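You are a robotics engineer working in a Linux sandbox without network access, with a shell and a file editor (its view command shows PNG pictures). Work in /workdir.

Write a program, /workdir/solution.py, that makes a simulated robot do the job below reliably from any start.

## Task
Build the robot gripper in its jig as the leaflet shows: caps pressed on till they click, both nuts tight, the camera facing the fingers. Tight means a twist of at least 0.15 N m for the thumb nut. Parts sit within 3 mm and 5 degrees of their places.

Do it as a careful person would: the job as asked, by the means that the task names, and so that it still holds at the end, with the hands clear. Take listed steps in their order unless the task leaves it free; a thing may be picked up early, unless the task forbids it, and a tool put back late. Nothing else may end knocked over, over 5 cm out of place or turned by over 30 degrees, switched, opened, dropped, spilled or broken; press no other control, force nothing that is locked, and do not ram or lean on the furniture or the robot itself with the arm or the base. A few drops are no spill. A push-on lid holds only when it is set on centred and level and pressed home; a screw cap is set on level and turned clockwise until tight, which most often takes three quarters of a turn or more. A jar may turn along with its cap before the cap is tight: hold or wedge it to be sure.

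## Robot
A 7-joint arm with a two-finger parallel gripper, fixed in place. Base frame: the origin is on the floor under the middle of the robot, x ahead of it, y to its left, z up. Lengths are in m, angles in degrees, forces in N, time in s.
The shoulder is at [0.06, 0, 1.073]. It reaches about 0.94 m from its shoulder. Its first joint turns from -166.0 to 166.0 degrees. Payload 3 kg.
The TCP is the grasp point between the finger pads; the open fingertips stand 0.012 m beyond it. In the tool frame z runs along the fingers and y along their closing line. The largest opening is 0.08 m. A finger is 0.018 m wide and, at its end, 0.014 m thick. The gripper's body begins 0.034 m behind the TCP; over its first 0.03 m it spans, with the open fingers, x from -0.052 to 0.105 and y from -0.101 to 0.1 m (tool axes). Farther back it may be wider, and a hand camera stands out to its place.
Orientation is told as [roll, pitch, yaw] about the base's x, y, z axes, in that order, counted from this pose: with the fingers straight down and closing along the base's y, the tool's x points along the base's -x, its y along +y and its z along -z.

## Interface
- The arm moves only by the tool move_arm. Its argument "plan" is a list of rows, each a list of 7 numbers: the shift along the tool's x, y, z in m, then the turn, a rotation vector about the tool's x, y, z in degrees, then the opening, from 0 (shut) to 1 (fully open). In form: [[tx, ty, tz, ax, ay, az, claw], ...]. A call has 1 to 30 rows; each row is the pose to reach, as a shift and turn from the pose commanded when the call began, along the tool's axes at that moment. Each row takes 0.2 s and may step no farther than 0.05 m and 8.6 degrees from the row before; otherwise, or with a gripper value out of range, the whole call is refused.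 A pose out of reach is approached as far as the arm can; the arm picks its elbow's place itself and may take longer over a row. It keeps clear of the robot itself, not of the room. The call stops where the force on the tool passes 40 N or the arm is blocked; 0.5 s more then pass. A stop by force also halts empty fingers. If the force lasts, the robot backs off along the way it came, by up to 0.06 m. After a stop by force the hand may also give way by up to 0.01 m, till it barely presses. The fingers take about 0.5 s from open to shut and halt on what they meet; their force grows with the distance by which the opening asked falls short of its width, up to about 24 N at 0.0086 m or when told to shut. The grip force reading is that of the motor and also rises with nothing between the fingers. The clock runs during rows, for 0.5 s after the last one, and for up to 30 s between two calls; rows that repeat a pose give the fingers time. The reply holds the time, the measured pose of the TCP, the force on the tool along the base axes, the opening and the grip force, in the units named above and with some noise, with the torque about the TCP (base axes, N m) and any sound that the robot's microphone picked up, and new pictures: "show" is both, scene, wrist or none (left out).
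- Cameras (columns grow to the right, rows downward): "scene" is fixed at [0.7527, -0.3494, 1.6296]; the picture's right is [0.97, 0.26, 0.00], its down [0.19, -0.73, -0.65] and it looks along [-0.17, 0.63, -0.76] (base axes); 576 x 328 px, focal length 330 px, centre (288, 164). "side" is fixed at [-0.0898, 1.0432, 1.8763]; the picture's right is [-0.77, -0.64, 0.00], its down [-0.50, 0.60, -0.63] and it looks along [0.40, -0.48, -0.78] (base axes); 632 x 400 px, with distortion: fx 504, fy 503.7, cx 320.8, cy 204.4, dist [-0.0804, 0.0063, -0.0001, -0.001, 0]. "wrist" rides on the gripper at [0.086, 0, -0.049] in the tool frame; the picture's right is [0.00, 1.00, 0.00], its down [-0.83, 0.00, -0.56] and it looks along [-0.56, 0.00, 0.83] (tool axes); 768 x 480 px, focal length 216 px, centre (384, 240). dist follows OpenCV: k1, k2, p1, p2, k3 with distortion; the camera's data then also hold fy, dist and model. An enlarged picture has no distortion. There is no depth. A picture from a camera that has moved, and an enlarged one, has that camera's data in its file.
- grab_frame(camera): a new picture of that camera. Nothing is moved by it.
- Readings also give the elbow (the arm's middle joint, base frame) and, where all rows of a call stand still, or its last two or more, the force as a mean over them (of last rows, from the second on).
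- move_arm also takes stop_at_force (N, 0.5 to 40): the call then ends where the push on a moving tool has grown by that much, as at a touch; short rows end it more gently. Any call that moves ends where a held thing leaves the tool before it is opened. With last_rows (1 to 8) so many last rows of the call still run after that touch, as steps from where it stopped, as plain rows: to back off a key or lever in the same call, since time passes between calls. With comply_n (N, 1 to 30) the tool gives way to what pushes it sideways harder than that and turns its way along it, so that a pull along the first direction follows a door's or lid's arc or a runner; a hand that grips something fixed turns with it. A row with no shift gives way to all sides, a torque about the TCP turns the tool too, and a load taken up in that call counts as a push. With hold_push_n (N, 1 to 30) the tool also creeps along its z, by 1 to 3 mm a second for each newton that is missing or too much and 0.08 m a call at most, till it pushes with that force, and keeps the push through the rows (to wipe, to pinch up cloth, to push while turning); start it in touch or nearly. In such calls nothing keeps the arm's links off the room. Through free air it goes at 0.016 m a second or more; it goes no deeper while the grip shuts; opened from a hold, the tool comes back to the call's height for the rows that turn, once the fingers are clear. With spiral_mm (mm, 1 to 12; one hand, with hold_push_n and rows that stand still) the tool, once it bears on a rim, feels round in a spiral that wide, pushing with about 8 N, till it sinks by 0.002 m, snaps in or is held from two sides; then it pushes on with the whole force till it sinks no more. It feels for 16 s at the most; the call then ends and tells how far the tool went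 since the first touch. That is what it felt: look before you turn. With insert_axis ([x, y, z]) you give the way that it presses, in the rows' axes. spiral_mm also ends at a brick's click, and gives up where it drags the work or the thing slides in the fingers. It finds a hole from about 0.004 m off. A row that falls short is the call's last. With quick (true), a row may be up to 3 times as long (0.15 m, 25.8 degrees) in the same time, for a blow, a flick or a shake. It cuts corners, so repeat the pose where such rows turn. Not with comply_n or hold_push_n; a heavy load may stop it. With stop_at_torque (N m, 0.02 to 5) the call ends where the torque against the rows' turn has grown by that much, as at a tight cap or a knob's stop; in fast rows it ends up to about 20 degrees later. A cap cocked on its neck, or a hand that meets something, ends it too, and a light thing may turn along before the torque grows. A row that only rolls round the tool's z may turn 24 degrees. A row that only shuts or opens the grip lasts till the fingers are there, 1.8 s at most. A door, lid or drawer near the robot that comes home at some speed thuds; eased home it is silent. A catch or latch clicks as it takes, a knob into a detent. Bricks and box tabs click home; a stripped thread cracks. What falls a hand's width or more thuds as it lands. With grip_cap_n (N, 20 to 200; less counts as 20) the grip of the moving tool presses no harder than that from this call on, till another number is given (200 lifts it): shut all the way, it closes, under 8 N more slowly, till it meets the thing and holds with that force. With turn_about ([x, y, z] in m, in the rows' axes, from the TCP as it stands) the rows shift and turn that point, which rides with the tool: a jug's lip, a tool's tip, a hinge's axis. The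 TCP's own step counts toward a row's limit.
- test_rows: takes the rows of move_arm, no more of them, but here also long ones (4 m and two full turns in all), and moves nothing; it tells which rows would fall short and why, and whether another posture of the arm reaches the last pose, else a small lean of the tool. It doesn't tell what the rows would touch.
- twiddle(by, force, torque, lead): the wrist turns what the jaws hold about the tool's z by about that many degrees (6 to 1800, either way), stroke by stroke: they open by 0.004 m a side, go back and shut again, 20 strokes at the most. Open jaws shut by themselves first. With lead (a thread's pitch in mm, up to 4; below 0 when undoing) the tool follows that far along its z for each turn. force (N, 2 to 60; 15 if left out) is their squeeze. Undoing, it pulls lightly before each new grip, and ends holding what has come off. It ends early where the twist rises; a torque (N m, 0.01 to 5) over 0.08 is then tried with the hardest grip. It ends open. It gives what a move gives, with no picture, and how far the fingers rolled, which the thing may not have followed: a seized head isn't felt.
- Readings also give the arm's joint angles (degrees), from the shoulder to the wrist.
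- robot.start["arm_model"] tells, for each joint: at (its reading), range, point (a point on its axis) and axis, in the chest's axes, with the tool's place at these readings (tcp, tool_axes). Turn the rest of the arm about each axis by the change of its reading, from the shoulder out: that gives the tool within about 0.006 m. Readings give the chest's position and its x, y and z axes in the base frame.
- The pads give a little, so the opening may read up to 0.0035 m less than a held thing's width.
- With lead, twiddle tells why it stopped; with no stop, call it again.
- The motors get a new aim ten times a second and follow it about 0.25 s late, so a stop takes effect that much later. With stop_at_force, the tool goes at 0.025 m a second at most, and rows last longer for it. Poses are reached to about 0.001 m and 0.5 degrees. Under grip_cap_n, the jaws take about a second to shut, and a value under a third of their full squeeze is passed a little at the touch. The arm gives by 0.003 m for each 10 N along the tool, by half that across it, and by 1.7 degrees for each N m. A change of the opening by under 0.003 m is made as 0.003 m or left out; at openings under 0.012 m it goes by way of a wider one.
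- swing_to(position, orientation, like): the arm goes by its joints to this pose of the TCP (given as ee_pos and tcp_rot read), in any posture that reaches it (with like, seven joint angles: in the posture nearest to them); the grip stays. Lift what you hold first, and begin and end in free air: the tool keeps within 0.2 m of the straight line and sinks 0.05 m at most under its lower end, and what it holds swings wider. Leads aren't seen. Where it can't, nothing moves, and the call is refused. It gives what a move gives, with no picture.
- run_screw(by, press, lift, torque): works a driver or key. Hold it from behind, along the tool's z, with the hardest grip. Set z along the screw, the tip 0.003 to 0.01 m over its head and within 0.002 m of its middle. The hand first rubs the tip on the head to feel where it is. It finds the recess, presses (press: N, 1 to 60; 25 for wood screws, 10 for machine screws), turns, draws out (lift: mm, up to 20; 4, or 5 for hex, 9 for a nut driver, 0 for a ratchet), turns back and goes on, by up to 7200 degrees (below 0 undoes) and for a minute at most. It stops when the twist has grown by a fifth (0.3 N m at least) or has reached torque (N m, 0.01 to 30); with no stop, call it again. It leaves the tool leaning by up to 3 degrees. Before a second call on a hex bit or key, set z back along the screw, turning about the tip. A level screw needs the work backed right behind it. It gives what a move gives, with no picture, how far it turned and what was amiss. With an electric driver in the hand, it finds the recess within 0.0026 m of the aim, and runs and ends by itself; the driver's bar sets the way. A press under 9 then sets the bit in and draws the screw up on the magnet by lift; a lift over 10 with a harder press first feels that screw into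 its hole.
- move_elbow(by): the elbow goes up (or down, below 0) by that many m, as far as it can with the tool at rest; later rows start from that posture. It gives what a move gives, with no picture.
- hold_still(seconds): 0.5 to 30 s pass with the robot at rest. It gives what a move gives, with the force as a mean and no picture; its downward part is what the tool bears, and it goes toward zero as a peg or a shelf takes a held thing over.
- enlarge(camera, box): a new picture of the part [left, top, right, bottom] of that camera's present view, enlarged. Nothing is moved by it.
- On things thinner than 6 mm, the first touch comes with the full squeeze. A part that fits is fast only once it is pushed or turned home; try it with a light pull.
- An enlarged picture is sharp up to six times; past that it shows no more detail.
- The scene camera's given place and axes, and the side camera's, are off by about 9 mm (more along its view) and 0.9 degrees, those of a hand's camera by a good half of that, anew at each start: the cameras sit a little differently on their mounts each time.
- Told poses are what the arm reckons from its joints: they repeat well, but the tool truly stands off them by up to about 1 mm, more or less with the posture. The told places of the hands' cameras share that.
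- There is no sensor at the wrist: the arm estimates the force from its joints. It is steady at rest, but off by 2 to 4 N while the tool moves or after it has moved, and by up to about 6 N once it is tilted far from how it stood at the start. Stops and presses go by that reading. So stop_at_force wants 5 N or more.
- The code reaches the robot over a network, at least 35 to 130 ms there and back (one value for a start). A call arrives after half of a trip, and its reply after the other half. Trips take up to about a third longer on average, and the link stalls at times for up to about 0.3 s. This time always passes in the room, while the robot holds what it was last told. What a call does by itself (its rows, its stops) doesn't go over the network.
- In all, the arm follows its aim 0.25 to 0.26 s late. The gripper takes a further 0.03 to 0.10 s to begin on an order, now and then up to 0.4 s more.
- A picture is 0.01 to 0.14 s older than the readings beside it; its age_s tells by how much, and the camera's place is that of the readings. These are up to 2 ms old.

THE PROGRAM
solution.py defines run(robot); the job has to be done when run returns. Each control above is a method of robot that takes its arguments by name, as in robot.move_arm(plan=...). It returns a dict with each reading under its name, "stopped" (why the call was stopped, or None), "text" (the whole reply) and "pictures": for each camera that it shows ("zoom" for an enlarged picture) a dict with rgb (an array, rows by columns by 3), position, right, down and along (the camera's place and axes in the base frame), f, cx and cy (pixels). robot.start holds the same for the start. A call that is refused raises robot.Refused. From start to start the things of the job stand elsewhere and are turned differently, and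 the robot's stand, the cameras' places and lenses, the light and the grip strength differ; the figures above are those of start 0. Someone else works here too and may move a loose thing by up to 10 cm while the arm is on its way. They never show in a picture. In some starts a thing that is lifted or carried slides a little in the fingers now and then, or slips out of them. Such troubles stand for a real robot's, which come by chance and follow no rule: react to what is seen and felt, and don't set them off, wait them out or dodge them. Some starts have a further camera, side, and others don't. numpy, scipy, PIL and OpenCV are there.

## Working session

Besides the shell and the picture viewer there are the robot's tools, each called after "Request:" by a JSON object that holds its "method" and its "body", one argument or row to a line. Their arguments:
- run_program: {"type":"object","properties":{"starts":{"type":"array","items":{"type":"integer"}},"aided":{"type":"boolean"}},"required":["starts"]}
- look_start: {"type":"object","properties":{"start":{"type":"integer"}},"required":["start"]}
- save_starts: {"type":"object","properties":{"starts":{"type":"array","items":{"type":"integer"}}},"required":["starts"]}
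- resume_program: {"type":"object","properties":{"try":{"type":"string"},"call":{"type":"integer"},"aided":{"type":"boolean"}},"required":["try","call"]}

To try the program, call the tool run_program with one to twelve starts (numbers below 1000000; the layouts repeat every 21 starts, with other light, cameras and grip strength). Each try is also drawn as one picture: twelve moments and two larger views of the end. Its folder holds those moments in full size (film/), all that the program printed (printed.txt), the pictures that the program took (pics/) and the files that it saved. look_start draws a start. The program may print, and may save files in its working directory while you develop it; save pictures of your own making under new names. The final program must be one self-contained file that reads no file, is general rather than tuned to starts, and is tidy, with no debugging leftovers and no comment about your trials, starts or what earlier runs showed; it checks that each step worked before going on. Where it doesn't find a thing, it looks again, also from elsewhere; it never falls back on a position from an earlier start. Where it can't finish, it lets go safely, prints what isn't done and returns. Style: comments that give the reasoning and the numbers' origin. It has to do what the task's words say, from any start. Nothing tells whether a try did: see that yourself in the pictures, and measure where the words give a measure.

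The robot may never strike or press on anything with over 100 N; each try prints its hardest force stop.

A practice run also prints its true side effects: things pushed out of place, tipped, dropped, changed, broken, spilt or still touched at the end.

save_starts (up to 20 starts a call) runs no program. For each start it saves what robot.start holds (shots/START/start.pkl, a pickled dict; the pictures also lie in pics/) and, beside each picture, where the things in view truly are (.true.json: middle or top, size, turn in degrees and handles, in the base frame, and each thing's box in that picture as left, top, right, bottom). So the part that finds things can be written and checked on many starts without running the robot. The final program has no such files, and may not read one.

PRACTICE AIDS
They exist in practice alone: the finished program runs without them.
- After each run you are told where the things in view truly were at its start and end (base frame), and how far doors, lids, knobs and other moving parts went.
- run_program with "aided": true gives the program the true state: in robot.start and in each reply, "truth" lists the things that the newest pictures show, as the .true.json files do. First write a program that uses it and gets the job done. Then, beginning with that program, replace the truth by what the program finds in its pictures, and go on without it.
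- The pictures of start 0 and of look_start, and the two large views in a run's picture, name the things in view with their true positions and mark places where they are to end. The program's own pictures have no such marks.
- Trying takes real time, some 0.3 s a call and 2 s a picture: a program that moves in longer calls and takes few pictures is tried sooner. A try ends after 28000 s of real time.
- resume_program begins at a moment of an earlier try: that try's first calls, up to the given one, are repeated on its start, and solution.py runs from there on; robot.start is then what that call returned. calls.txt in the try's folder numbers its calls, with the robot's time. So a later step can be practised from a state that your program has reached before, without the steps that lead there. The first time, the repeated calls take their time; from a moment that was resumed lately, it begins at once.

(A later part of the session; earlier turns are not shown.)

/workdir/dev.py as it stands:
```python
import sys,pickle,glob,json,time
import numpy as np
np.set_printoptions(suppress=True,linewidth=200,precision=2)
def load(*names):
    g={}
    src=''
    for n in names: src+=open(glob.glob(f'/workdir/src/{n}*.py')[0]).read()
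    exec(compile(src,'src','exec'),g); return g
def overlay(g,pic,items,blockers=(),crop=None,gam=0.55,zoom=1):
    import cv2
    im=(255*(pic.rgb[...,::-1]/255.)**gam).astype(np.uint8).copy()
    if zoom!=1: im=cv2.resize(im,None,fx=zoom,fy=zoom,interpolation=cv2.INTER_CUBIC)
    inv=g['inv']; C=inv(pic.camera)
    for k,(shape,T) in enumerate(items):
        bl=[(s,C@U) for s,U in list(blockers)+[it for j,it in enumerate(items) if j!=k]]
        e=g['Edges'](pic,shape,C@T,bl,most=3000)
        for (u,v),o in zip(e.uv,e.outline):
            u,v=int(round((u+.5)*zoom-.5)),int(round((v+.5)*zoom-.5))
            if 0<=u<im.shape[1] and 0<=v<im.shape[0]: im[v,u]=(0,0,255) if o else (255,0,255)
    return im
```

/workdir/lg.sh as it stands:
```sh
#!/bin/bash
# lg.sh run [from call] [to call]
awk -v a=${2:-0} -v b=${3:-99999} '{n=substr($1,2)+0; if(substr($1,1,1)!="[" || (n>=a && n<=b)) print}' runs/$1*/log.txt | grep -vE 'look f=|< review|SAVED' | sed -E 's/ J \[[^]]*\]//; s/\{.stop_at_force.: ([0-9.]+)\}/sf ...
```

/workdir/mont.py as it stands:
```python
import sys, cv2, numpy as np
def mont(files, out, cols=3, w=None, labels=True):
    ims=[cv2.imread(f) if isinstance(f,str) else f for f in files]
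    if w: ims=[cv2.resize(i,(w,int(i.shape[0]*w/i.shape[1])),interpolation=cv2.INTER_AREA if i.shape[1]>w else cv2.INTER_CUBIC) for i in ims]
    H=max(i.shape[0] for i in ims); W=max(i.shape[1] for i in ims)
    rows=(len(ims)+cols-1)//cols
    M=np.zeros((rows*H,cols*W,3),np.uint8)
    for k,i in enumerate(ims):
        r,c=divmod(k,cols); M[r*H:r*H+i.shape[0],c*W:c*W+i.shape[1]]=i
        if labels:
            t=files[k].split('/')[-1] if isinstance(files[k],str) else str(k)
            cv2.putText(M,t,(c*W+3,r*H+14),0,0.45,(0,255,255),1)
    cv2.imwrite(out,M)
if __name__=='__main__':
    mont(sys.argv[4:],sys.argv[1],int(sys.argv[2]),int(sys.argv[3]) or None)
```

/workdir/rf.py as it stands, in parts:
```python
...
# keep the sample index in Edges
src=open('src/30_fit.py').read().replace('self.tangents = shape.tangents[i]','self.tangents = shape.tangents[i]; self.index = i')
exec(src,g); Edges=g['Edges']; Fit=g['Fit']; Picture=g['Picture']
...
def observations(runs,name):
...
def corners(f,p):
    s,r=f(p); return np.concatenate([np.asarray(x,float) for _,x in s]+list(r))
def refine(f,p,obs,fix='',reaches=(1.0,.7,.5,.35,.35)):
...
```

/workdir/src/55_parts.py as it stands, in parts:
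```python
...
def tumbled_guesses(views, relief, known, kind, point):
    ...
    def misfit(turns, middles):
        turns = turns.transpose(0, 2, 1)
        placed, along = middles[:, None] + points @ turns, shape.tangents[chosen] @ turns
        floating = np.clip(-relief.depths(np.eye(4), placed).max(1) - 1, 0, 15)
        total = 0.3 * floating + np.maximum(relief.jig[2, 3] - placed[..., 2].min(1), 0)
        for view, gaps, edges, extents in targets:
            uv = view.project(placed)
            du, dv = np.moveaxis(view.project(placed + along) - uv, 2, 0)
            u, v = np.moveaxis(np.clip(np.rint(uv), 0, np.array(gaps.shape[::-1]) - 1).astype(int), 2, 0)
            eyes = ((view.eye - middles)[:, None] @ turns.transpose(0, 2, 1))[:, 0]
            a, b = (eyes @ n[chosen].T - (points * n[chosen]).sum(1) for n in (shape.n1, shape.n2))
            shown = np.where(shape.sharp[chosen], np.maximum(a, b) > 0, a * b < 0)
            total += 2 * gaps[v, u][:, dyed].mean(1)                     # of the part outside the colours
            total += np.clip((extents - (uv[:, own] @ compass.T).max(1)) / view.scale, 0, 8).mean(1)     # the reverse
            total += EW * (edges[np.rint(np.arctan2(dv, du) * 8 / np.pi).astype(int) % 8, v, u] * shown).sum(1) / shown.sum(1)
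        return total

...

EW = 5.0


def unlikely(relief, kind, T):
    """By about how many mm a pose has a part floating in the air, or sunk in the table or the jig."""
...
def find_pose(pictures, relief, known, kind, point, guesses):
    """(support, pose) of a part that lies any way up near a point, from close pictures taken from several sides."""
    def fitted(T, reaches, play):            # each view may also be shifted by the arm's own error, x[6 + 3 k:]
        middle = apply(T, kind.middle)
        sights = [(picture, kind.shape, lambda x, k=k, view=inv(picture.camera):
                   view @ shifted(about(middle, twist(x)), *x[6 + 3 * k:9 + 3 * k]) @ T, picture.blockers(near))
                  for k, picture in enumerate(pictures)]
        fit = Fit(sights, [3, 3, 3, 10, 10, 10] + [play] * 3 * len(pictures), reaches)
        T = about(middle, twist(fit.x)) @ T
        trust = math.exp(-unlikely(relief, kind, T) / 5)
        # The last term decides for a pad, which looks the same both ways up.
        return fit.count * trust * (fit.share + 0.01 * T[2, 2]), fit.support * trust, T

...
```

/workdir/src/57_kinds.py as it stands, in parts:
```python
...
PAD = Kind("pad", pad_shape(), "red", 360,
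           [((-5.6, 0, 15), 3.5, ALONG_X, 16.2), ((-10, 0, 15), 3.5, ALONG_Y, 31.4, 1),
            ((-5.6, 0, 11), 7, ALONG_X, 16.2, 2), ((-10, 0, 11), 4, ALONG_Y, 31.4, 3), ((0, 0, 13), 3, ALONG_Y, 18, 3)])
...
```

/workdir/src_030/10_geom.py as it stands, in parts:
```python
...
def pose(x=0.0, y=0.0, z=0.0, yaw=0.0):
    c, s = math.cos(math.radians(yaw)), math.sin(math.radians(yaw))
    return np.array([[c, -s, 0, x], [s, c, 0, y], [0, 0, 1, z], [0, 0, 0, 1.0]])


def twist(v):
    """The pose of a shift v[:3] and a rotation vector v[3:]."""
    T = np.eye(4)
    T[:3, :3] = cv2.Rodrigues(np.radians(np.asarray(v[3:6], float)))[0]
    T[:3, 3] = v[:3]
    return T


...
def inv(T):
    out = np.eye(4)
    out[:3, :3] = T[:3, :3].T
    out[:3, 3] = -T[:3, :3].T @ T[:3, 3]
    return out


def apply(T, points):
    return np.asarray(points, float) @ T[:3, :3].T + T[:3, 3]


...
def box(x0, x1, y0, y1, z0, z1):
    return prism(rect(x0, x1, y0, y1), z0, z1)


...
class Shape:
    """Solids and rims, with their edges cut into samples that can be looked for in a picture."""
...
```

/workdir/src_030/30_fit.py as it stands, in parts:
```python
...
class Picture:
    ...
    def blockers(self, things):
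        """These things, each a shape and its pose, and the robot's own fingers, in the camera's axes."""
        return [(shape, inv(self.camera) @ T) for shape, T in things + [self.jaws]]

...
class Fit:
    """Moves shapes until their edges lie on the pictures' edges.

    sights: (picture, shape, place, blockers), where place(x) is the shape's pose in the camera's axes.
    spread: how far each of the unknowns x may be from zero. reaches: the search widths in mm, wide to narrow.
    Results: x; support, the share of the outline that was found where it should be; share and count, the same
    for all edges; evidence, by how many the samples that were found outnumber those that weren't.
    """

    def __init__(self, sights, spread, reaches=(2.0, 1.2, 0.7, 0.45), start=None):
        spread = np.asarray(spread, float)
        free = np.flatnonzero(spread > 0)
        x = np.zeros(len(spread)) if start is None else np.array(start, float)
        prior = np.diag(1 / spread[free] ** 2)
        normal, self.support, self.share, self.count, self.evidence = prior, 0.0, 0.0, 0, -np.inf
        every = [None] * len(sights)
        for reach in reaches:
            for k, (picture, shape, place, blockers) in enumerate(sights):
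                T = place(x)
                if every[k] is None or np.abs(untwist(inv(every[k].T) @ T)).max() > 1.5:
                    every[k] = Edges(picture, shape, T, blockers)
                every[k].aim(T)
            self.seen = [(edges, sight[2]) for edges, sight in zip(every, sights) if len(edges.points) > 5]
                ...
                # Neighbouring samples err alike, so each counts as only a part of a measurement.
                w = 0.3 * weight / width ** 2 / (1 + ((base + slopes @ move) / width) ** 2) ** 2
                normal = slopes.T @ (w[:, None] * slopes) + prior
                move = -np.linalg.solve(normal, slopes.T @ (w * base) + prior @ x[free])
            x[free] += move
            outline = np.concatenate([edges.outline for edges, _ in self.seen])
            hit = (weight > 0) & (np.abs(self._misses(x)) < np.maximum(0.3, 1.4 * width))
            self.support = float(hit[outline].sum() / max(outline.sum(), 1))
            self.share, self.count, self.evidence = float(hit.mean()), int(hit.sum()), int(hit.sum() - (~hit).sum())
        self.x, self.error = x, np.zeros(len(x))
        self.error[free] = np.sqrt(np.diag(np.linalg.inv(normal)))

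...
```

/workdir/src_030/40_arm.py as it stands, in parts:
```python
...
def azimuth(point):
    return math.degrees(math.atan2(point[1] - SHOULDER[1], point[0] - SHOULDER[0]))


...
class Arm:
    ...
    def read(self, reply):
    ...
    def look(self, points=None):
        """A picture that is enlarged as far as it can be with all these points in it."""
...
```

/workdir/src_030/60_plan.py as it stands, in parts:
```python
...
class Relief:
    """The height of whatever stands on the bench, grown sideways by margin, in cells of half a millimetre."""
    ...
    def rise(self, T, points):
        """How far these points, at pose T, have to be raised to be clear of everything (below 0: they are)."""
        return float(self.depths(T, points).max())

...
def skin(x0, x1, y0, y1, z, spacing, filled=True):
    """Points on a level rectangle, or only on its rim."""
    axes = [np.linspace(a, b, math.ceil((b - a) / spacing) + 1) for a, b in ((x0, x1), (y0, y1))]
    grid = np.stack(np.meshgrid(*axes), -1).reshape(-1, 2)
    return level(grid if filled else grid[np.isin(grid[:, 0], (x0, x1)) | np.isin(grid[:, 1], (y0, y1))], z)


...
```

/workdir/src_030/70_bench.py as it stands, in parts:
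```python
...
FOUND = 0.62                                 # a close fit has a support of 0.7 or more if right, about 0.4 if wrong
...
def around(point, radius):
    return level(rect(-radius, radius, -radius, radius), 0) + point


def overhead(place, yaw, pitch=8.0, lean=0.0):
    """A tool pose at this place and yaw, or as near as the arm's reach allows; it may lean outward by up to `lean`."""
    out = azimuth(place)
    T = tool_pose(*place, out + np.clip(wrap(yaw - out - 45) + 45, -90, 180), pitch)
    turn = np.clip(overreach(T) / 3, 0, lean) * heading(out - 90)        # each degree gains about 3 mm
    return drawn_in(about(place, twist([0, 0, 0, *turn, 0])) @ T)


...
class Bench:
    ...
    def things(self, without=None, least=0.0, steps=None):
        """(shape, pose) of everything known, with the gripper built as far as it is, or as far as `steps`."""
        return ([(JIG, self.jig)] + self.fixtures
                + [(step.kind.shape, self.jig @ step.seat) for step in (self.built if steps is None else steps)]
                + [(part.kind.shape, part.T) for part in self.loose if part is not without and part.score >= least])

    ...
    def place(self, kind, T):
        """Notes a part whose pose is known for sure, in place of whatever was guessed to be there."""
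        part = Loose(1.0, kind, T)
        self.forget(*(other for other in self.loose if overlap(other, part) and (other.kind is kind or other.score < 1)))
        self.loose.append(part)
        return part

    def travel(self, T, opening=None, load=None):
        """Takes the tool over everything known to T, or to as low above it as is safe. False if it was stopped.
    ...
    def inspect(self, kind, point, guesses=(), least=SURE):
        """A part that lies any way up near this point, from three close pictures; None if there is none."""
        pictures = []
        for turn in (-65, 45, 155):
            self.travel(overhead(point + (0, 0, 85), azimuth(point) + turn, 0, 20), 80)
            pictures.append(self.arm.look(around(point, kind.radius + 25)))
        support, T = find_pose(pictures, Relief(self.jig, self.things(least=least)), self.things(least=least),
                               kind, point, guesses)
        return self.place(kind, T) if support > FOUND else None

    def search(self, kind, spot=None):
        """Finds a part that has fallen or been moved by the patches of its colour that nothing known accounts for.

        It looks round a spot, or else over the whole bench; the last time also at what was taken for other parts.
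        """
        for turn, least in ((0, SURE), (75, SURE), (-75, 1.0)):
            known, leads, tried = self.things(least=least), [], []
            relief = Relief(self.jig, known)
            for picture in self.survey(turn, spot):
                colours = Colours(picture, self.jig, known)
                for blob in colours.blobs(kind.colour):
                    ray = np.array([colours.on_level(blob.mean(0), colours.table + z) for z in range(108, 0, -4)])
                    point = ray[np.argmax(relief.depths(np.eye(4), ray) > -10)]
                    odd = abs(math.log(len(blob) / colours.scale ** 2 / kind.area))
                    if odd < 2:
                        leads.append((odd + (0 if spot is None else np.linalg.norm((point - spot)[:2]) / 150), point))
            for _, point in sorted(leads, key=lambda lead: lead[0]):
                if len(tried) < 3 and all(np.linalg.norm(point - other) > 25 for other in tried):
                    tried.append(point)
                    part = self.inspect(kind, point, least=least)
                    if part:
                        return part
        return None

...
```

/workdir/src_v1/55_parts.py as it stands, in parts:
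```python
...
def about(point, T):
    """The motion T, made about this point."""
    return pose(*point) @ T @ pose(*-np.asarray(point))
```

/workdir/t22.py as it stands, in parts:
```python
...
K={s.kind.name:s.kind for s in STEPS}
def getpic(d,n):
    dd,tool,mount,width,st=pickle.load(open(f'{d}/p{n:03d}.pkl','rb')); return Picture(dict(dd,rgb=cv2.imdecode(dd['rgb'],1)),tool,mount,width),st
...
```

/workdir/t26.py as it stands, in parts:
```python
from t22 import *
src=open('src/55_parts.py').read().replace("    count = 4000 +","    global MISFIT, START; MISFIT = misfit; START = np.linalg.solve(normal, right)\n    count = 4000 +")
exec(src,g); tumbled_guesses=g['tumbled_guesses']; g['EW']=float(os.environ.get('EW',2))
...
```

```bash
cd /workdir && python - <<'E'
p='src/55_parts.py'; s=open(p).read()
s=s.replace('''        # The last term decides for a pad, which looks the same both ways up.
        return fit.count * trust * (fit.share + 0.01 * T[2, 2]), fit.support * trust, T''','''        return fit.merit * trust, fit.support * trust, T''')
s=s.replace("EW = 5.0\n\n\n","")
s=s.replace('''            total += EW * (edges[np.rint(np.arctan2(dv, du) * 8 / np.pi).astype(int) % 8, v, u] * shown).sum(1) / shown.sum(1)
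''','''            way = np.rint(np.arctan2(dv, du) * 8 / np.pi).astype(int) % 8
            total += 5 * (edges[way, v, u] * shown).sum(1) / shown.sum(1)
''')
open(p,'w').write(s)
p='src/30_fit.py'; s=open(p).read()
s=s.replace('''share and count, the same
    for all edges; evidence, by how many the samples that were found outnumber those that weren't.''','''share and count, the same
    for all edges; merit, their product, by which to choose between fits that show different amounts of a shape.''')
s=s.replace("self.count, self.evidence = prior, 0.0, 0.0, 0, -np.inf","self.count, self.merit = prior, 0.0, 0.0, 0, 0.0")
s=s.replace("self.share, self.count, self.evidence = float(hit.mean()), int(hit.sum()), int(hit.sum() - (~hit).sum())","self.share, self.count, self.merit = float(hit.mean()), int(hit.sum()), hit.mean() * hit.sum()")
open(p,'w').write(s)
p='src/70_bench.py'; s=open(p).read()
old=s[s.index("        pictures = []\n        for turn in (-65"):s.index("    def search(self")]
new='''        pictures, known = [], self.things(least=least)
        relief = Relief(self.jig, known)
        top = point + (0, 0, relief.rise(pose(*point), skin(-40, 40, -40, 40, 0, 4)) + kind.shape.corners[:, 2].max())
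        for turn in (-65, 45, 155):          # the part may lie on top of anything there
            self.travel(overhead(np.maximum(point + (0, 0, 85), top + (0, 0, 35)), azimuth(point) + turn, 0, 20), 80)
            pictures.append(self.arm.look(around(point, kind.radius + 25)))
        support, T = find_pose(pictures, relief, known, kind, point, guesses)
        if support < FOUND:
            return None
        if kind is PAD and T[2, 2] < 0:      # a pad is the same both ways up
            T = T @ about((0, 0, 10), twist([0, 0, 0, 180, 0, 0]))
        return self.place(kind, T)

'''
s=s.replace(old,new); open(p,'w').write(s)
E
grep -n evidence src/*.py; cat > t27.py <<'E'
"""replay look_at_held"""
from t22 import *
for a in sys.argv[1:]:
  for d in sorted(glob.glob('runs/'+a)):
    for l in open(d+'/log.txt',errors='ignore'):
        if '< look_at_held' not in l: continue
        n=int(l[1:].split()[0]); p,st=getpic(d,n); kind=K[st['kind']]; held=st['held']; view=inv(st['mount']); pivot=apply(held,st['grasp'][0][0])
        sights=[(p,kind.shape,lambda x:view@about(pivot,twist(x))@held,p.blockers([]))]
        fit=Fit(sights,[0.5,0.3,0.4,0.7,1.0,1.5*bool(kind.period)])
        if fit.support>=0.8: continue
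        starts=[fit.x]+[(x,0,z,0,tip,0) for x in (-4,0,4) for z in (0,3,6,9) for tip in range(-24,25,6)]
        F=[Fit(sights,[4,0.4,5,1.5,15,2*bool(kind.period)],start=s) for s in starts]
        a=max(F,key=lambda f:f.count); b=max(F,key=lambda f:f.merit)
        f=lambda q:'%.2f %.2f %d %s'%(q.support,q.share,q.count,q.x[[0,2,4]].round(1))
        print(d[5:],n,kind.name,'|',f(fit),'| count',f(a),'| merit',f(b) if b is not a else '=',flush=True)
E
python t27.py '030_start1*' > /tmp/b.txt & python t27.py '030_start[2-9]' > /tmp/a.txt; wait; cat /tmp/a.txt /tmp/b.txt | cut -c1-170
```

```text
030_start2 403 pad | 0.79 0.77 407 [-0.4 -0.4 -0.1] | count 0.80 0.76 403 [-0.3 -0.4 -0.9] | merit =
030_start2 409 pad | 0.80 0.74 376 [ 0.2 -0.2  0.2] | count 0.81 0.75 387 [ 0.4 -0.4  0.2] | merit =
030_start6 308 pad | 0.71 0.77 403 [-0.4 -0.2 -0.5] | count 0.84 0.86 447 [-2.   1.2  0.1] | merit 0.85 0.86 447 [-2.   1.2  0.1]
030_start7 242 blue finger | 0.38 0.32 102 [-0.   0.1 -0.2] | count 0.92 0.90 229 [-0.4  8.7  5.2] | merit =
030_start7 351 pad | 0.78 0.78 415 [-0.4 -0.2 -0.4] | count 0.86 0.83 427 [-0.7  0.2 -0.1] | merit =
030_start7 357 pad | 0.80 0.79 404 [ 0.  -0.1 -0.3] | count 0.82 0.80 412 [ 0.1 -0.1 -0.5] | merit =
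030_start9 42 frame | 0.78 0.71 494 [-0.  -0.1  0.1] | count 0.79 0.71 496 [ 0.  -0.1  0.1] | merit =
030_start9 71 servo | 0.72 0.77 403 [-0.6 -0.1  0.9] | count 0.71 0.77 399 [-0.8 -0.1  1. ] | merit =
030_start9 333 pad | 0.67 0.74 388 [-0.6 -0.3 -0.6] | count 0.82 0.84 461 [-2.2  0.8  0.3] | merit =
030_start9 474 pad | 0.49 0.62 431 [ 0.2 -0.1 -0.2] | count 0.50 0.61 430 [-0.7  0.4 -0.4] | merit 0.86 0.89 377 [-10.8   6.5 -22.8]
030_start9 636 pad | 0.48 0.61 429 [ 0.2 -0.1  0.1] | count 0.46 0.65 456 [ 0.3 -0.1 -0.1] | merit 0.77 0.87 360 [-10.5   6.3 -22.4]
030_start1 138 pinion | 0.64 0.65 367 [-0.1 -0.1  0.8] | count 0.56 0.57 394 [-4.7  5.8 21. ] | merit 0.64 0.68 380 [ 0.4 -0.4  3.1]
030_start1 140 pinion | 0.40 0.46 319 [-0.2  0.1  0.4] | count 0.51 0.53 373 [-3.4  2.4  0.5] | merit 0.59 0.56 361 [-4.6  2.5  5.4]
030_start1 142 pinion | 0.51 0.55 382 [-0.1  0.1  0.1] | count 0.52 0.56 393 [-0.7  0.4  0.6] | merit =
030_start1 207 guide link | 0.64 0.52 196 [0.3 0.7 0.2] | count 0.99 0.97 379 [-0.3  2.2 -7.4] | merit =
030_start1 420 pad | 0.72 0.79 411 [-0.4 -0.3 -0.5] | count 0.92 0.89 491 [-1.9  0.9 -0.4] | merit 0.92 0.93 482 [-1.8  0.8 -0.1]
030_start10 286 pad | 0.67 0.75 391 [-0.5 -0.2 -0.4] | count 0.89 0.89 464 [-1.9  1.   0.2] | merit 0.91 0.90 462 [-2.   1.   0.2]
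030_start11 107 servo | 0.77 0.81 419 [-0.7 -0.   1.2] | count 0.78 0.78 407 [-0.9  0.   1.4] | merit =
030_start11 217 blue gear link | 0.79 0.68 300 [-0.1 -0.   0.1] | count 0.82 0.71 319 [-0.1  0.   0.1] | merit =
030_start11 394 pad | 0.71 0.77 405 [-0.2 -0.2 -0.6] | count 0.92 0.91 473 [-1.7  1.   0. ] | merit =
030_start11 416 pad | 0.78 0.77 427 [-0.6 -0.2 -0.3] | count 0.79 0.78 431 [-0.7 -0.1 -0.6] | merit =
030_start11 422 pad | 0.76 0.76 421 [ 0.  -0.1 -0.2] | count 0.78 0.77 425 [ 0.1 -0.1 -0.3] | merit =
030_start12 103 servo | 0.79 0.70 365 [-0.5 -0.5  0.2] | count 0.83 0.78 402 [ 0.3 -0.5 -1. ] | merit =
030_start12 330 pad | 0.78 0.70 394 [-0.2 -0.1 -0.5] | count 0.83 0.87 479 [-1.8  1.3  0. ] | merit =
030_start12 353 pad | 0.78 0.76 403 [-0.5 -0.2 -0.7] | count 0.79 0.77 390 [-0.6 -0.  -1. ] | merit 0.82 0.78 388 [-0.6 -0.1 -1. ]
030_start13 42 frame | 0.78 0.76 533 [-0.1 -0.1  0.1] | count 0.81 0.77 537 [-0.1 -0.1  0.1] | merit =
030_start13 60 servo | 0.74 0.80 417 [-0.5 -0.1  1.1] | count 0.74 0.79 412 [-0.6 -0.1  1.2] | merit =
030_start14 75 servo | 0.79 0.71 368 [-0.3  0.   0.5] | count 0.84 0.81 422 [-1.2  0.1  1.8] | merit =
030_start14 127 blue gear link | 0.79 0.72 312 [-0.1 -0.1  0.3] | count 0.77 0.71 316 [-0.1 -0.2  0.3] | merit =
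030_start14 281 pad | 0.75 0.61 317 [0.7 0.6 0.1] | count 0.90 0.84 434 [-2.1  3.2  0.1] | merit =
030_start14 307 pad | 0.79 0.72 402 [-0.5 -0.1 -0.6] | count 0.81 0.73 403 [-0.7  0.1 -0.8] | merit =
```

```bash
cd /workdir && for s in 1 2 5 6 7 9 10 11 12 13 14; do W=150 ./lg.sh 030_start$s | grep -aE 'HELD pad|lower .* pad|close_on pad' | sed -E 's/close_on pad.*grasp/G/; s/ open.*//; s/\[([0-9]+) [0-9]+\]/\1/; s/< lower (left|right) pad \[[^]]*\]/L/' | head -14| tr '\n' ';' | sed 's/HELD pad ([^)]*)/H/g; s/; *[0-9]* < G/\n G/g' | cut -c1-260; echo; done
```

```text
55 < G(hold (-10, 0, 15) w31.4 tool [-9.8 -0. 24.4 -0. ] lean 8;58 H [-0.19 0.1 0.03 0.1 0.48 0.79]
 G(hold (-5.6, 0, 15) w16.2 tool [-5.6 0. 23.3 90. ] lean 0;398 H [-0.57 0.29 -0.1 0.15 -0.51 0.7 ];401 L 3.08 False -> False;404 H [-0.49 -0.09 0.41 0.39 0.15 0.79];407 L 2.73 True -> True
 G(hold (-5.6, 0, 15) w16.2 tool [ -5.6 0. 23.3 -90. ] lean 0;420 H [-2.01 -0.29 0.99 0.21 -0.81 0.13];423 L 2.13 False -> True
 G(hold (-5.6, 0, 15) w16.2 tool [-5.6 0. 23.3 90. ] lean 0;286 H [-2.02 0.33 1.09 -0.87 0.19 -0.03];289 L 1.71 False -> True
 G(hold (-5.6, 0, 15) w16.2 tool [ -5.6 0. 23.3 -90. ] lean 0;

355 < G(hold (-10, 0, 15) w31.4 tool [-10.4 0. 25.2 -0. ] lean 15;358 H [ 0.01 0.05 -0.11 0.02 0.11 -0.52]
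 G(hold (-5.6, 0, 15) w16.2 tool [-5.6 0. 23.3 90. ] lean 0;371 H [-0.49 0.35 -0.11 0.05 -0.31 1.16];374 L 3.83 False -> False;377 H [-0.07 0.01 0.07 0.08 -0.02 0.07];381 L 3.79 True -> True
 G(hold (-5.6, 0, 15) w16.2 tool [ -5.6 0. 23.3 -90. ] lean 0;403 H [-0.71 -0.22 0.02 -0.07 -1.1 -1.17];406 L 2.46 False -> False;409 H [-0.13 -0.01 0.09 0.03 0.59 0.04];413 L 2.22 True -> False;416 H [ 0.06 0.03 -0.07 0.2 -0.15 -0.19];420 L 2.29 True -> True;

507 < G(hold (-5.6, 0, 15) w16.2 tool [-5.6 0. 23.3 90. ] lean 0;510 H [-0.76 0.32 -0.1 -0.11 -0.63 0.58];513 L 3.92 False -> False;516 H [-0.06 0.02 0.05 0.14 -0.12 -0.05];519 L 3.93 True -> True
 G(hold (-5.6, 0, 15) w16.2 tool [ -5.6 0. 23.3 -90. ] lean 0;539 H [-0.59 -0.31 0.35 0.11 0.13 0.46];542 L 3.43 False -> True;

286 < G(hold (-5.6, 0, 15) w16.2 tool [-5.6 0. 23.3 90. ] lean 0;288 H [-0.86 0.3 0.21 0.17 -0.92 0.97];291 L 2.95 False -> True
 G(hold (-5.6, 0, 15) w16.2 tool [ -5.6 0. 23.3 -90. ] lean 0
 G(hold (-5.6, 0, 15) w16.2 tool [ -5.6 0. 23.3 -90. ] lean 0;308 H [-2.02 -0.24 1.25 0.53 -0.01 0.45];311 L 1.53 False -> True;

39 < G(hold (-10, 0, 15) w31.4 tool [-10.2 0. 24.4 180. ] lean 8;42 H [-0.26 -0.03 0.29 -0. 0.16 0.02]
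 G(hold (-5.6, 0, 15) w16.2 tool [-5.6 0. 23.3 90. ] lean 0;329 H [-0.64 0.31 -0.15 0.49 -0.8 0.84];332 L 3.80 False -> True
 G(hold (-5.6, 0, 15) w16.2 tool [ -5.6 0. 23.3 -90. ] lean 0;351 H [-0.57 -0.28 -0.01 -0.15 -0.48 -1.07];354 L 2.75 False -> False;357 H [-0.13 0.01 0.09 0.06 -0.29 -0.11];361 L 2.71 True -> True;

318 < G(hold (-10, 0, 15) w31.4 tool [ -9.6 -0. 25.2 180. ] lean 15;320 H [-0.05 0.03 -0.15 -0.2 -0.96 -0.52]
 G(hold (-5.6, 0, 15) w16.2 tool [-5.6 0. 23.3 90. ] lean 0;333 H [-1.16 0.38 0.22 0.37 0.39 0.78];336 L 3.11 False -> True
 G(hold (-10, 0, 15) w31.4 tool [-10. 0. 23.3 -0. ] lean 0
 G(hold (0, 0, 13) w18 tool [ 8.2 -0. 13.3 -0. ] lean 76;372 H [ 0. 0. -0. 0. 0. 0.]
 G(hold (0, 0, 13) w18 tool [ 8.2 -0. 13.3 -0. ] lean 76;392 H [ 0. 0. -0. 0. 0. 0.]
 G(hold (0, 0, 13) w18 tool [ 8.2 -0. 13.4 -0. ] lean 75;412 H [-0.01 -0.05 0.03 0.25 -0.11 -0.1 ]
 G(hold (0, 0, 13) w18 tool [ 8.2 -0. 13.3 -0. ] lean 76;432 H [ 0.29 0.02 -0.05 -0.92 0.41 0.08];

284 < G(hold (-5.6, 0, 15) w16.2 tool [-5.6 0. 23.3 90. ] lean 0;286 H [-2.02 0.33 1.09 -0.87 0.19 -0.03];289 L 1.71 False -> True
 G(hold (-5.6, 0, 15) w16.2 tool [ -5.6 0. 23.3 -90. ] lean 0;309 H [-0.52 -0.25 -0.22 0.09 -0.71 -0.57];312 L 3.48 False -> True;

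379 < G(hold (-10, 0, 15) w31.4 tool [-10.4 0. 25.2 -0. ] lean 15;381 H [-0.09 -0.08 -0.01 -0.25 0.67 -0.23]
 G(hold (-5.6, 0, 15) w16.2 tool [-5.6 0. 23.3 90. ] lean 0;394 H [-1.74 0.29 1.08 -0.31 -0.05 0.13];397 L 2.73 False -> True
 G(hold (-5.6, 0, 15) w16.2 tool [ -5.6 0. 23.3 -90. ] lean 0;416 H [-0.77 -0.21 -0.02 -0.17 -0.37 -1.31];419 L 2.54 False -> False;422 H [-0.12 -0.03 0.11 -0.09 -0.19 0.18];425 L 2.49 True -> True;

328 < G(hold (-5.6, 0, 15) w16.2 tool [-5.6 0. 23.3 90. ] lean 0;330 H [-0.37 0.32 0.09 0.21 -0.5 0.89];333 L 3.03 False -> True
 G(hold (-5.6, 0, 15) w16.2 tool [ -5.6 0. 23.3 -90. ] lean 0;353 H [-0.62 -0.27 -0.02 -0.16 -0.72 -1.06];356 L 2.96 False -> True;

302 < G(hold (-5.6, 0, 15) w16.2 tool [-5.6 0. 23.3 90. ] lean 0;305 H [-0.51 0.27 -0.09 0.08 -0.61 1.01];308 L 2.85 False -> False;311 H [-0.03 0.04 0.04 -0.12 -0.15 -0.16];314 L 2.83 True -> True
 G(hold (-5.6, 0, 15) w16.2 tool [ -5.6 0. 23.3 -90. ] lean 0;328 H [-0.51 -0.33 -0.12 0.16 -0.71 -1.23];331 L 3.13 False -> True;

278 < G(hold (-5.6, 0, 15) w16.2 tool [ -5.6 0. 23.3 -90. ] lean 0;281 H [ 0.23 -0.3 1.7 0.46 0.79 -0.71];284 L 1.24 False -> True
 G(hold (-5.6, 0, 15) w16.2 tool [ -5.6 0. 23.3 -90. ] lean 0;307 H [-0.47 -0.32 -0.07 -0.32 -0.79 -0.11];310 L 2.93 False -> False;313 H [-0.11 0.01 0.09 -0. -0.17 -0.19];316 L 2.88 True -> True;
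```

```bash
cd /workdir && python -c "
import cv2
from mont import mont
mont([cv2.imread('runs/'+n) for n in ('030_start10/o286_look_at_held.jpg','030_start6/o308_look_at_held.jpg','030_start10/o293_check.jpg','030_start1/o138_look_at_held.jpg')],'v/a.png',2,None)"
```

```text
[ WARN:0@0.032] global loadsave.cpp:275 findDecoder imread_('runs/030_start10/o293_check.jpg'): can't open/read file: check file path/integrity
Traceback (most recent call last):
  File "<string>", line 4, in <module>
    mont([cv2.imread('runs/'+n) for n in ('030_start10/o286_look_at_held.jpg','030_start6/o308_look_at_held.jpg','030_start10/o293_check.jpg','030_start1/o138_look_at_held.jpg')],'v/a.png',2,None)
    ~~~~^^^^^^^^^^^^^^^^^^^^^^^^^^^^^^^^^^^^^^^^^^^^^^^^^^^^^^^^^^^^^^^^^^^^^^^^^^^^^^^^^^^^^^^^^^^^^^^^^^^^^^^^^^^^^^^^^^^^^^^^^^^^^^^^^^^^^^^^^^^^^^^^^^^^^^^^^^^^^^^^^^^^^^^^^^^^^^^^^^^^^^^^^^^^
  File "/workdir/mont.py", line 5, in mont
    H=max(i.shape[0] for i in ims); W=max(i.shape[1] for i in ims)
  File "/workdir/mont.py", line 5, in <genexpr>
    H=max(i.shape[0] for i in ims); W=max(i.shape[1] for i in ims)
          ^^^^^^^
AttributeError: 'NoneType' object has no attribute 'shape'
```

View /workdir/v/a.png

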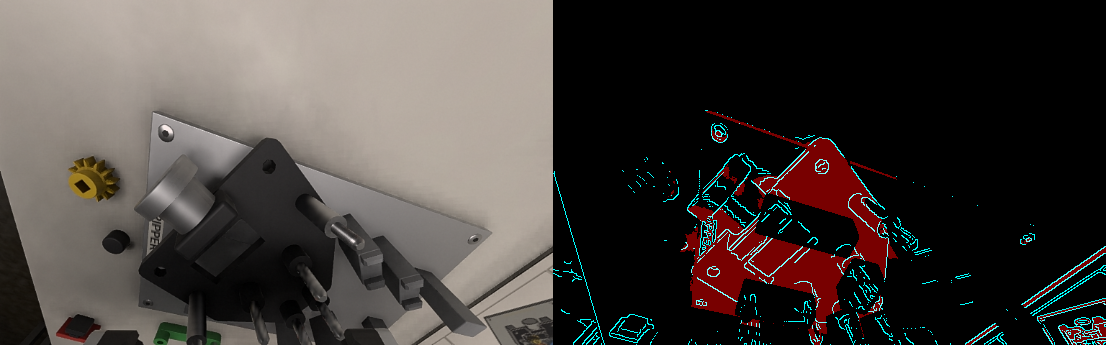

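```bash
cd /workdir && cat > t25.py <<'E'
from rf import *
def rbox(x0,x1,y0,y1,z0,z1,r):
    ball=[(np.cos(a)*np.cos(b),np.sin(a)*np.cos(b),np.sin(b)) for a in np.radians([0,30,60,90]) for b in np.radians([0,30,60])]+[(0,0,1)]
    c=box(x0+r,x1-r,y0+r,y1-r,z0+r,z1-r); m=c.mean(0)
    return np.concatenate([q+r*np.sign(q-m)*np.array(ball) for q in c])
def pad(p):
    foot=np.r_[box(p.f0,p.f1,-p.fw,p.fw,p.fz,p.H-p.fz),box(p.f0+p.c0,p.f1-p.c1,-p.fw2,p.fw2,0,p.H)]
    neck=np.r_[box(p.r1,p.f0,-p.nw,p.nw,p.fz,p.H-p.fz),box(p.r1,p.f0,-p.nw2,p.nw2,0,p.H)]
    ribs=[("red",box(p.rb,p.r0,y-p.rw,y+p.rw,p.rr,p.H-p.rr)) for y in np.linspace(-p.ry,p.ry,6)]
    return [("red",rbox(p.r0,p.r1,-p.w,p.w,p.rz,p.H-p.rz,p.r)),("black",neck),("black",foot)]+ribs,[]
p0=dict(f0=-2.45,f1=2.45,fw=9,fz=2,c0=.8,c1=.85,fw2=7.85,H=20,r1=-7,nw=5.05,nw2=4.05,rb=-13.6,r0=-13.1,rw=1.05,ry=12.5,w=15.9,rz=.2,r=1.0,rr=1.5)
if not os.path.exists('/tmp/padobs.pkl'):
    obs=observations(['030_start9'],'pad')[::3]+observations(['030_start6','030_start7','030_start13','030_start11'],'pad'); print(len(obs))
for o in obs:
    o['sp']=np.array([1.5,1.5,1.5,.7,.7,3]) if o.T[2,2]<.5 or o.how=='built' else np.array([2,2,.6,.3,.3,3]) if o.how=='loose' else np.array([2,2,1.5,1,1,2])
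    if o.how=='built': o['sp'][3:5]=2
p=refine(pad,p0,obs,fix='f1',reaches=(1.2,1,.7,.5,.35,.35))
sh=Shape(*pad(p)); ims=[]
for how in ('held','built','loose'):
  for o in [o for o in obs if o.how==how and o.T[2,2]>.9][-6::3]:
    T=o.T@about(o.mid,twist(o.x)); ims.append(overlay(g,o.pic,[(sh,T)],[o.pic.jaws])); print(o.run,o.n,how,o.x)
mont(ims,'v/a.png',2)
E
python t25.py
```

```text
49
f0=-2.52(0.01) fw=9.00(0.01) fz=1.97(0.03) c0=0.87(0.01) c1=0.86(0.01) fw2=7.78(0.02) H=19.84(0.03) r1=-6.76(0.01) nw=5.04(0.02) nw2=4.04(0.02) rb=-13.88(0.02) r0=-13.76(0.02) rw=1.00(0.01) ry=12.51(0.02) w=16.00(0.02) rz=-0.03(0.02) r=1.24(0.04) rr=1.13(0.03) | n 49 med 0.037
loose 25 mean [ 0.23 -0.1  -0.1  -0.02  0.09 -0.05] sd [0.4  0.36 0.46 0.1  0.58 0.35]
held 21 mean [-0.1  -0.05 -0.07  0.02  0.05 -0.14] sd [0.31 0.9  0.71 0.24 0.37 0.55]
built 3 mean [ 1.21  0.71  1.35  0.2  -2.11 -1.47] sd [0.79 0.17 0.31 0.36 0.41 0.71]
030_start13 311 held [-0.1   0.71 -0.65 -0.64  0.37  1.2 ]
030_start11 394 held [-0.39  0.97 -0.44 -0.29  0.07 -0.37]
030_start6 321 built [ 0.83  0.75  1.73 -0.14 -2.7  -1.07]
030_start11 375 loose [ 1.45  0.4  -0.43 -0.07  0.15 -0.01]
030_start11 390 loose [-0.3  -0.76  0.21 -0.11  0.01 -0.44]
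```

View /workdir/v/a.png

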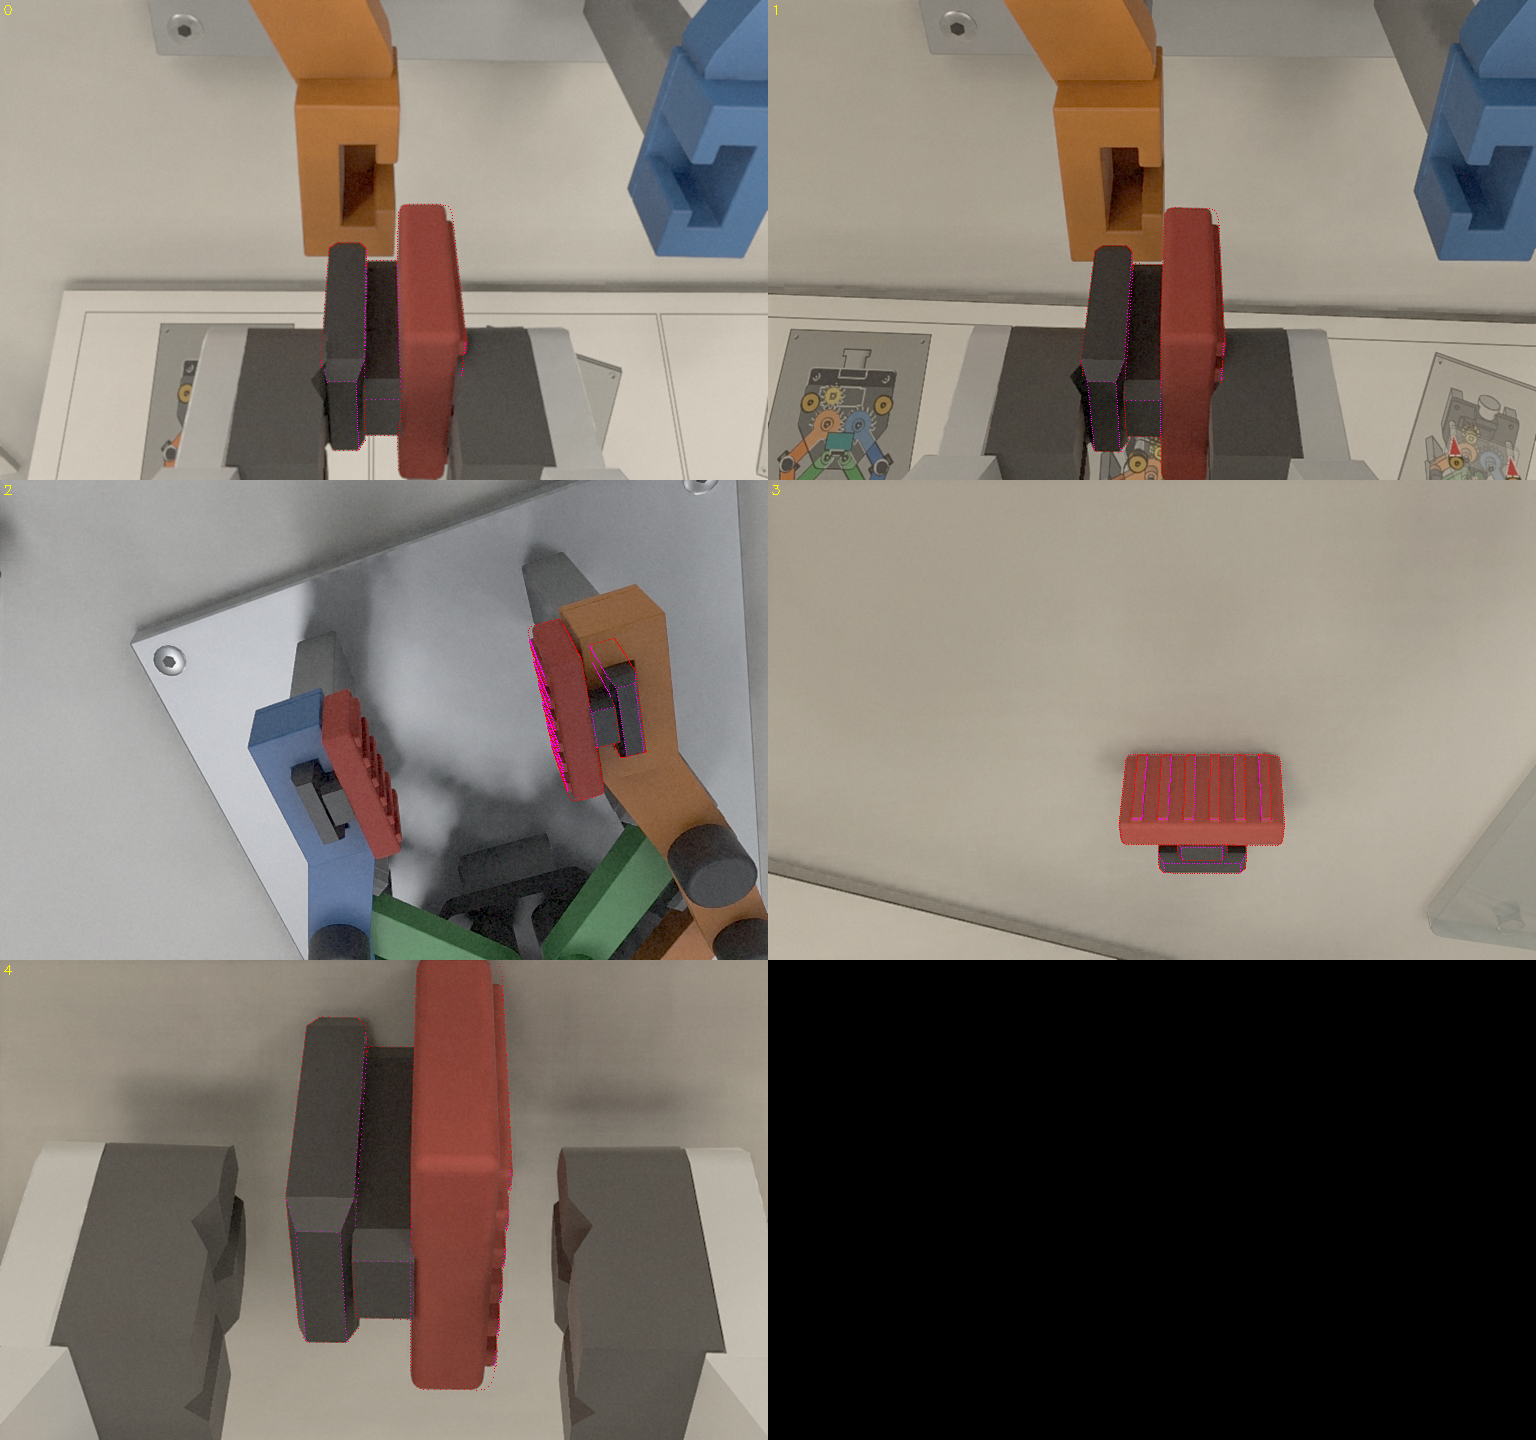

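```bash
cd /workdir && sed -i "s/^p0=.*/p0=dict(f0=-2.5,f1=2.45,fw=9,fz=2,c0=.87,c1=.86,fw2=7.8,H=19.9,r1=-6.76,nw=5.05,nw2=4.05,rb=-13.8,r0=-12.75,rw=1.0,ry=12.5,w=16,rz=0,r=1.1,rr=1.1)/; s/^p=refine.*/refine(pad,p0,obs,fix=' '.join(k for k in p0 if k!='rw'),reaches=(1.5,1.2,1,.7,.5)); p=refine(pad,p0,obs,fix='f1',reaches=(.4,.35,.35))/" t25.py && python t25.py && python - <<'E'
import cv2
im=cv2.imread('/workdir/v/a.png'); cv2.imwrite('/workdir/v/a.png',cv2.resize(cv2.hconcat([im[0:480,280:520],im[960:1440,260:560]]),None,fx=2,fy=2,interpolation=cv2.INTER_NEAREST))
E
```

```text
49
rw=1.01(0.01) | n 49 med 0.061
loose 25 mean [ 0.12 -0.07  0.24 -0.   -0.15 -0.09] sd [0.35 0.39 0.7  0.1  0.29 0.43]
held 21 mean [-0.14 -0.05 -0.02  0.04 -0.13 -0.13] sd [0.22 0.79 0.67 0.25 0.59 0.47]
built 3 mean [ 1.14  0.56  1.64 -0.   -1.46 -1.48] sd [0.9  0.17 0.2  0.22 0.78 0.59]
f0=-2.53(0.01) fw=8.96(0.01) fz=1.98(0.03) c0=0.86(0.01) c1=0.87(0.01) fw2=7.78(0.02) H=19.90(0.03) r1=-6.79(0.01) nw=5.02(0.02) nw2=4.02(0.01) rb=-13.91(0.02) r0=-13.01(0.02) rw=1.03(0.01) ry=12.44(0.02) w=15.94(0.02) rz=-0.04(0.02) r=1.08(0.03) rr=1.22(0.02) | n 49 med 0.028
loose 25 mean [ 0.17 -0.09  0.05  0.   -0.07 -0.09] sd [0.36 0.37 0.72 0.11 0.28 0.42]
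held 21 mean [-0.09 -0.06 -0.1   0.04  0.02 -0.14] sd [0.23 0.96 0.78 0.28 0.55 0.52]
built 3 mean [ 1.21  0.51  1.33  0.11 -1.6  -1.5 ] sd [0.85 0.15 0.17 0.15 0.83 0.65]
030_start13 311 held [-0.09  0.77 -0.72 -0.7   0.23  1.02]
030_start11 394 held [-0.37  1.15 -0.58 -0.32  0.14 -0.35]
030_start6 321 built [ 0.88  0.63  1.5   0.06 -2.68 -1.1 ]
030_start11 375 loose [ 0.61  0.41  0.11 -0.07  0.14  0.04]
030_start11 390 loose [-0.26 -0.52  0.02 -0.13  0.03 -0.46]
```

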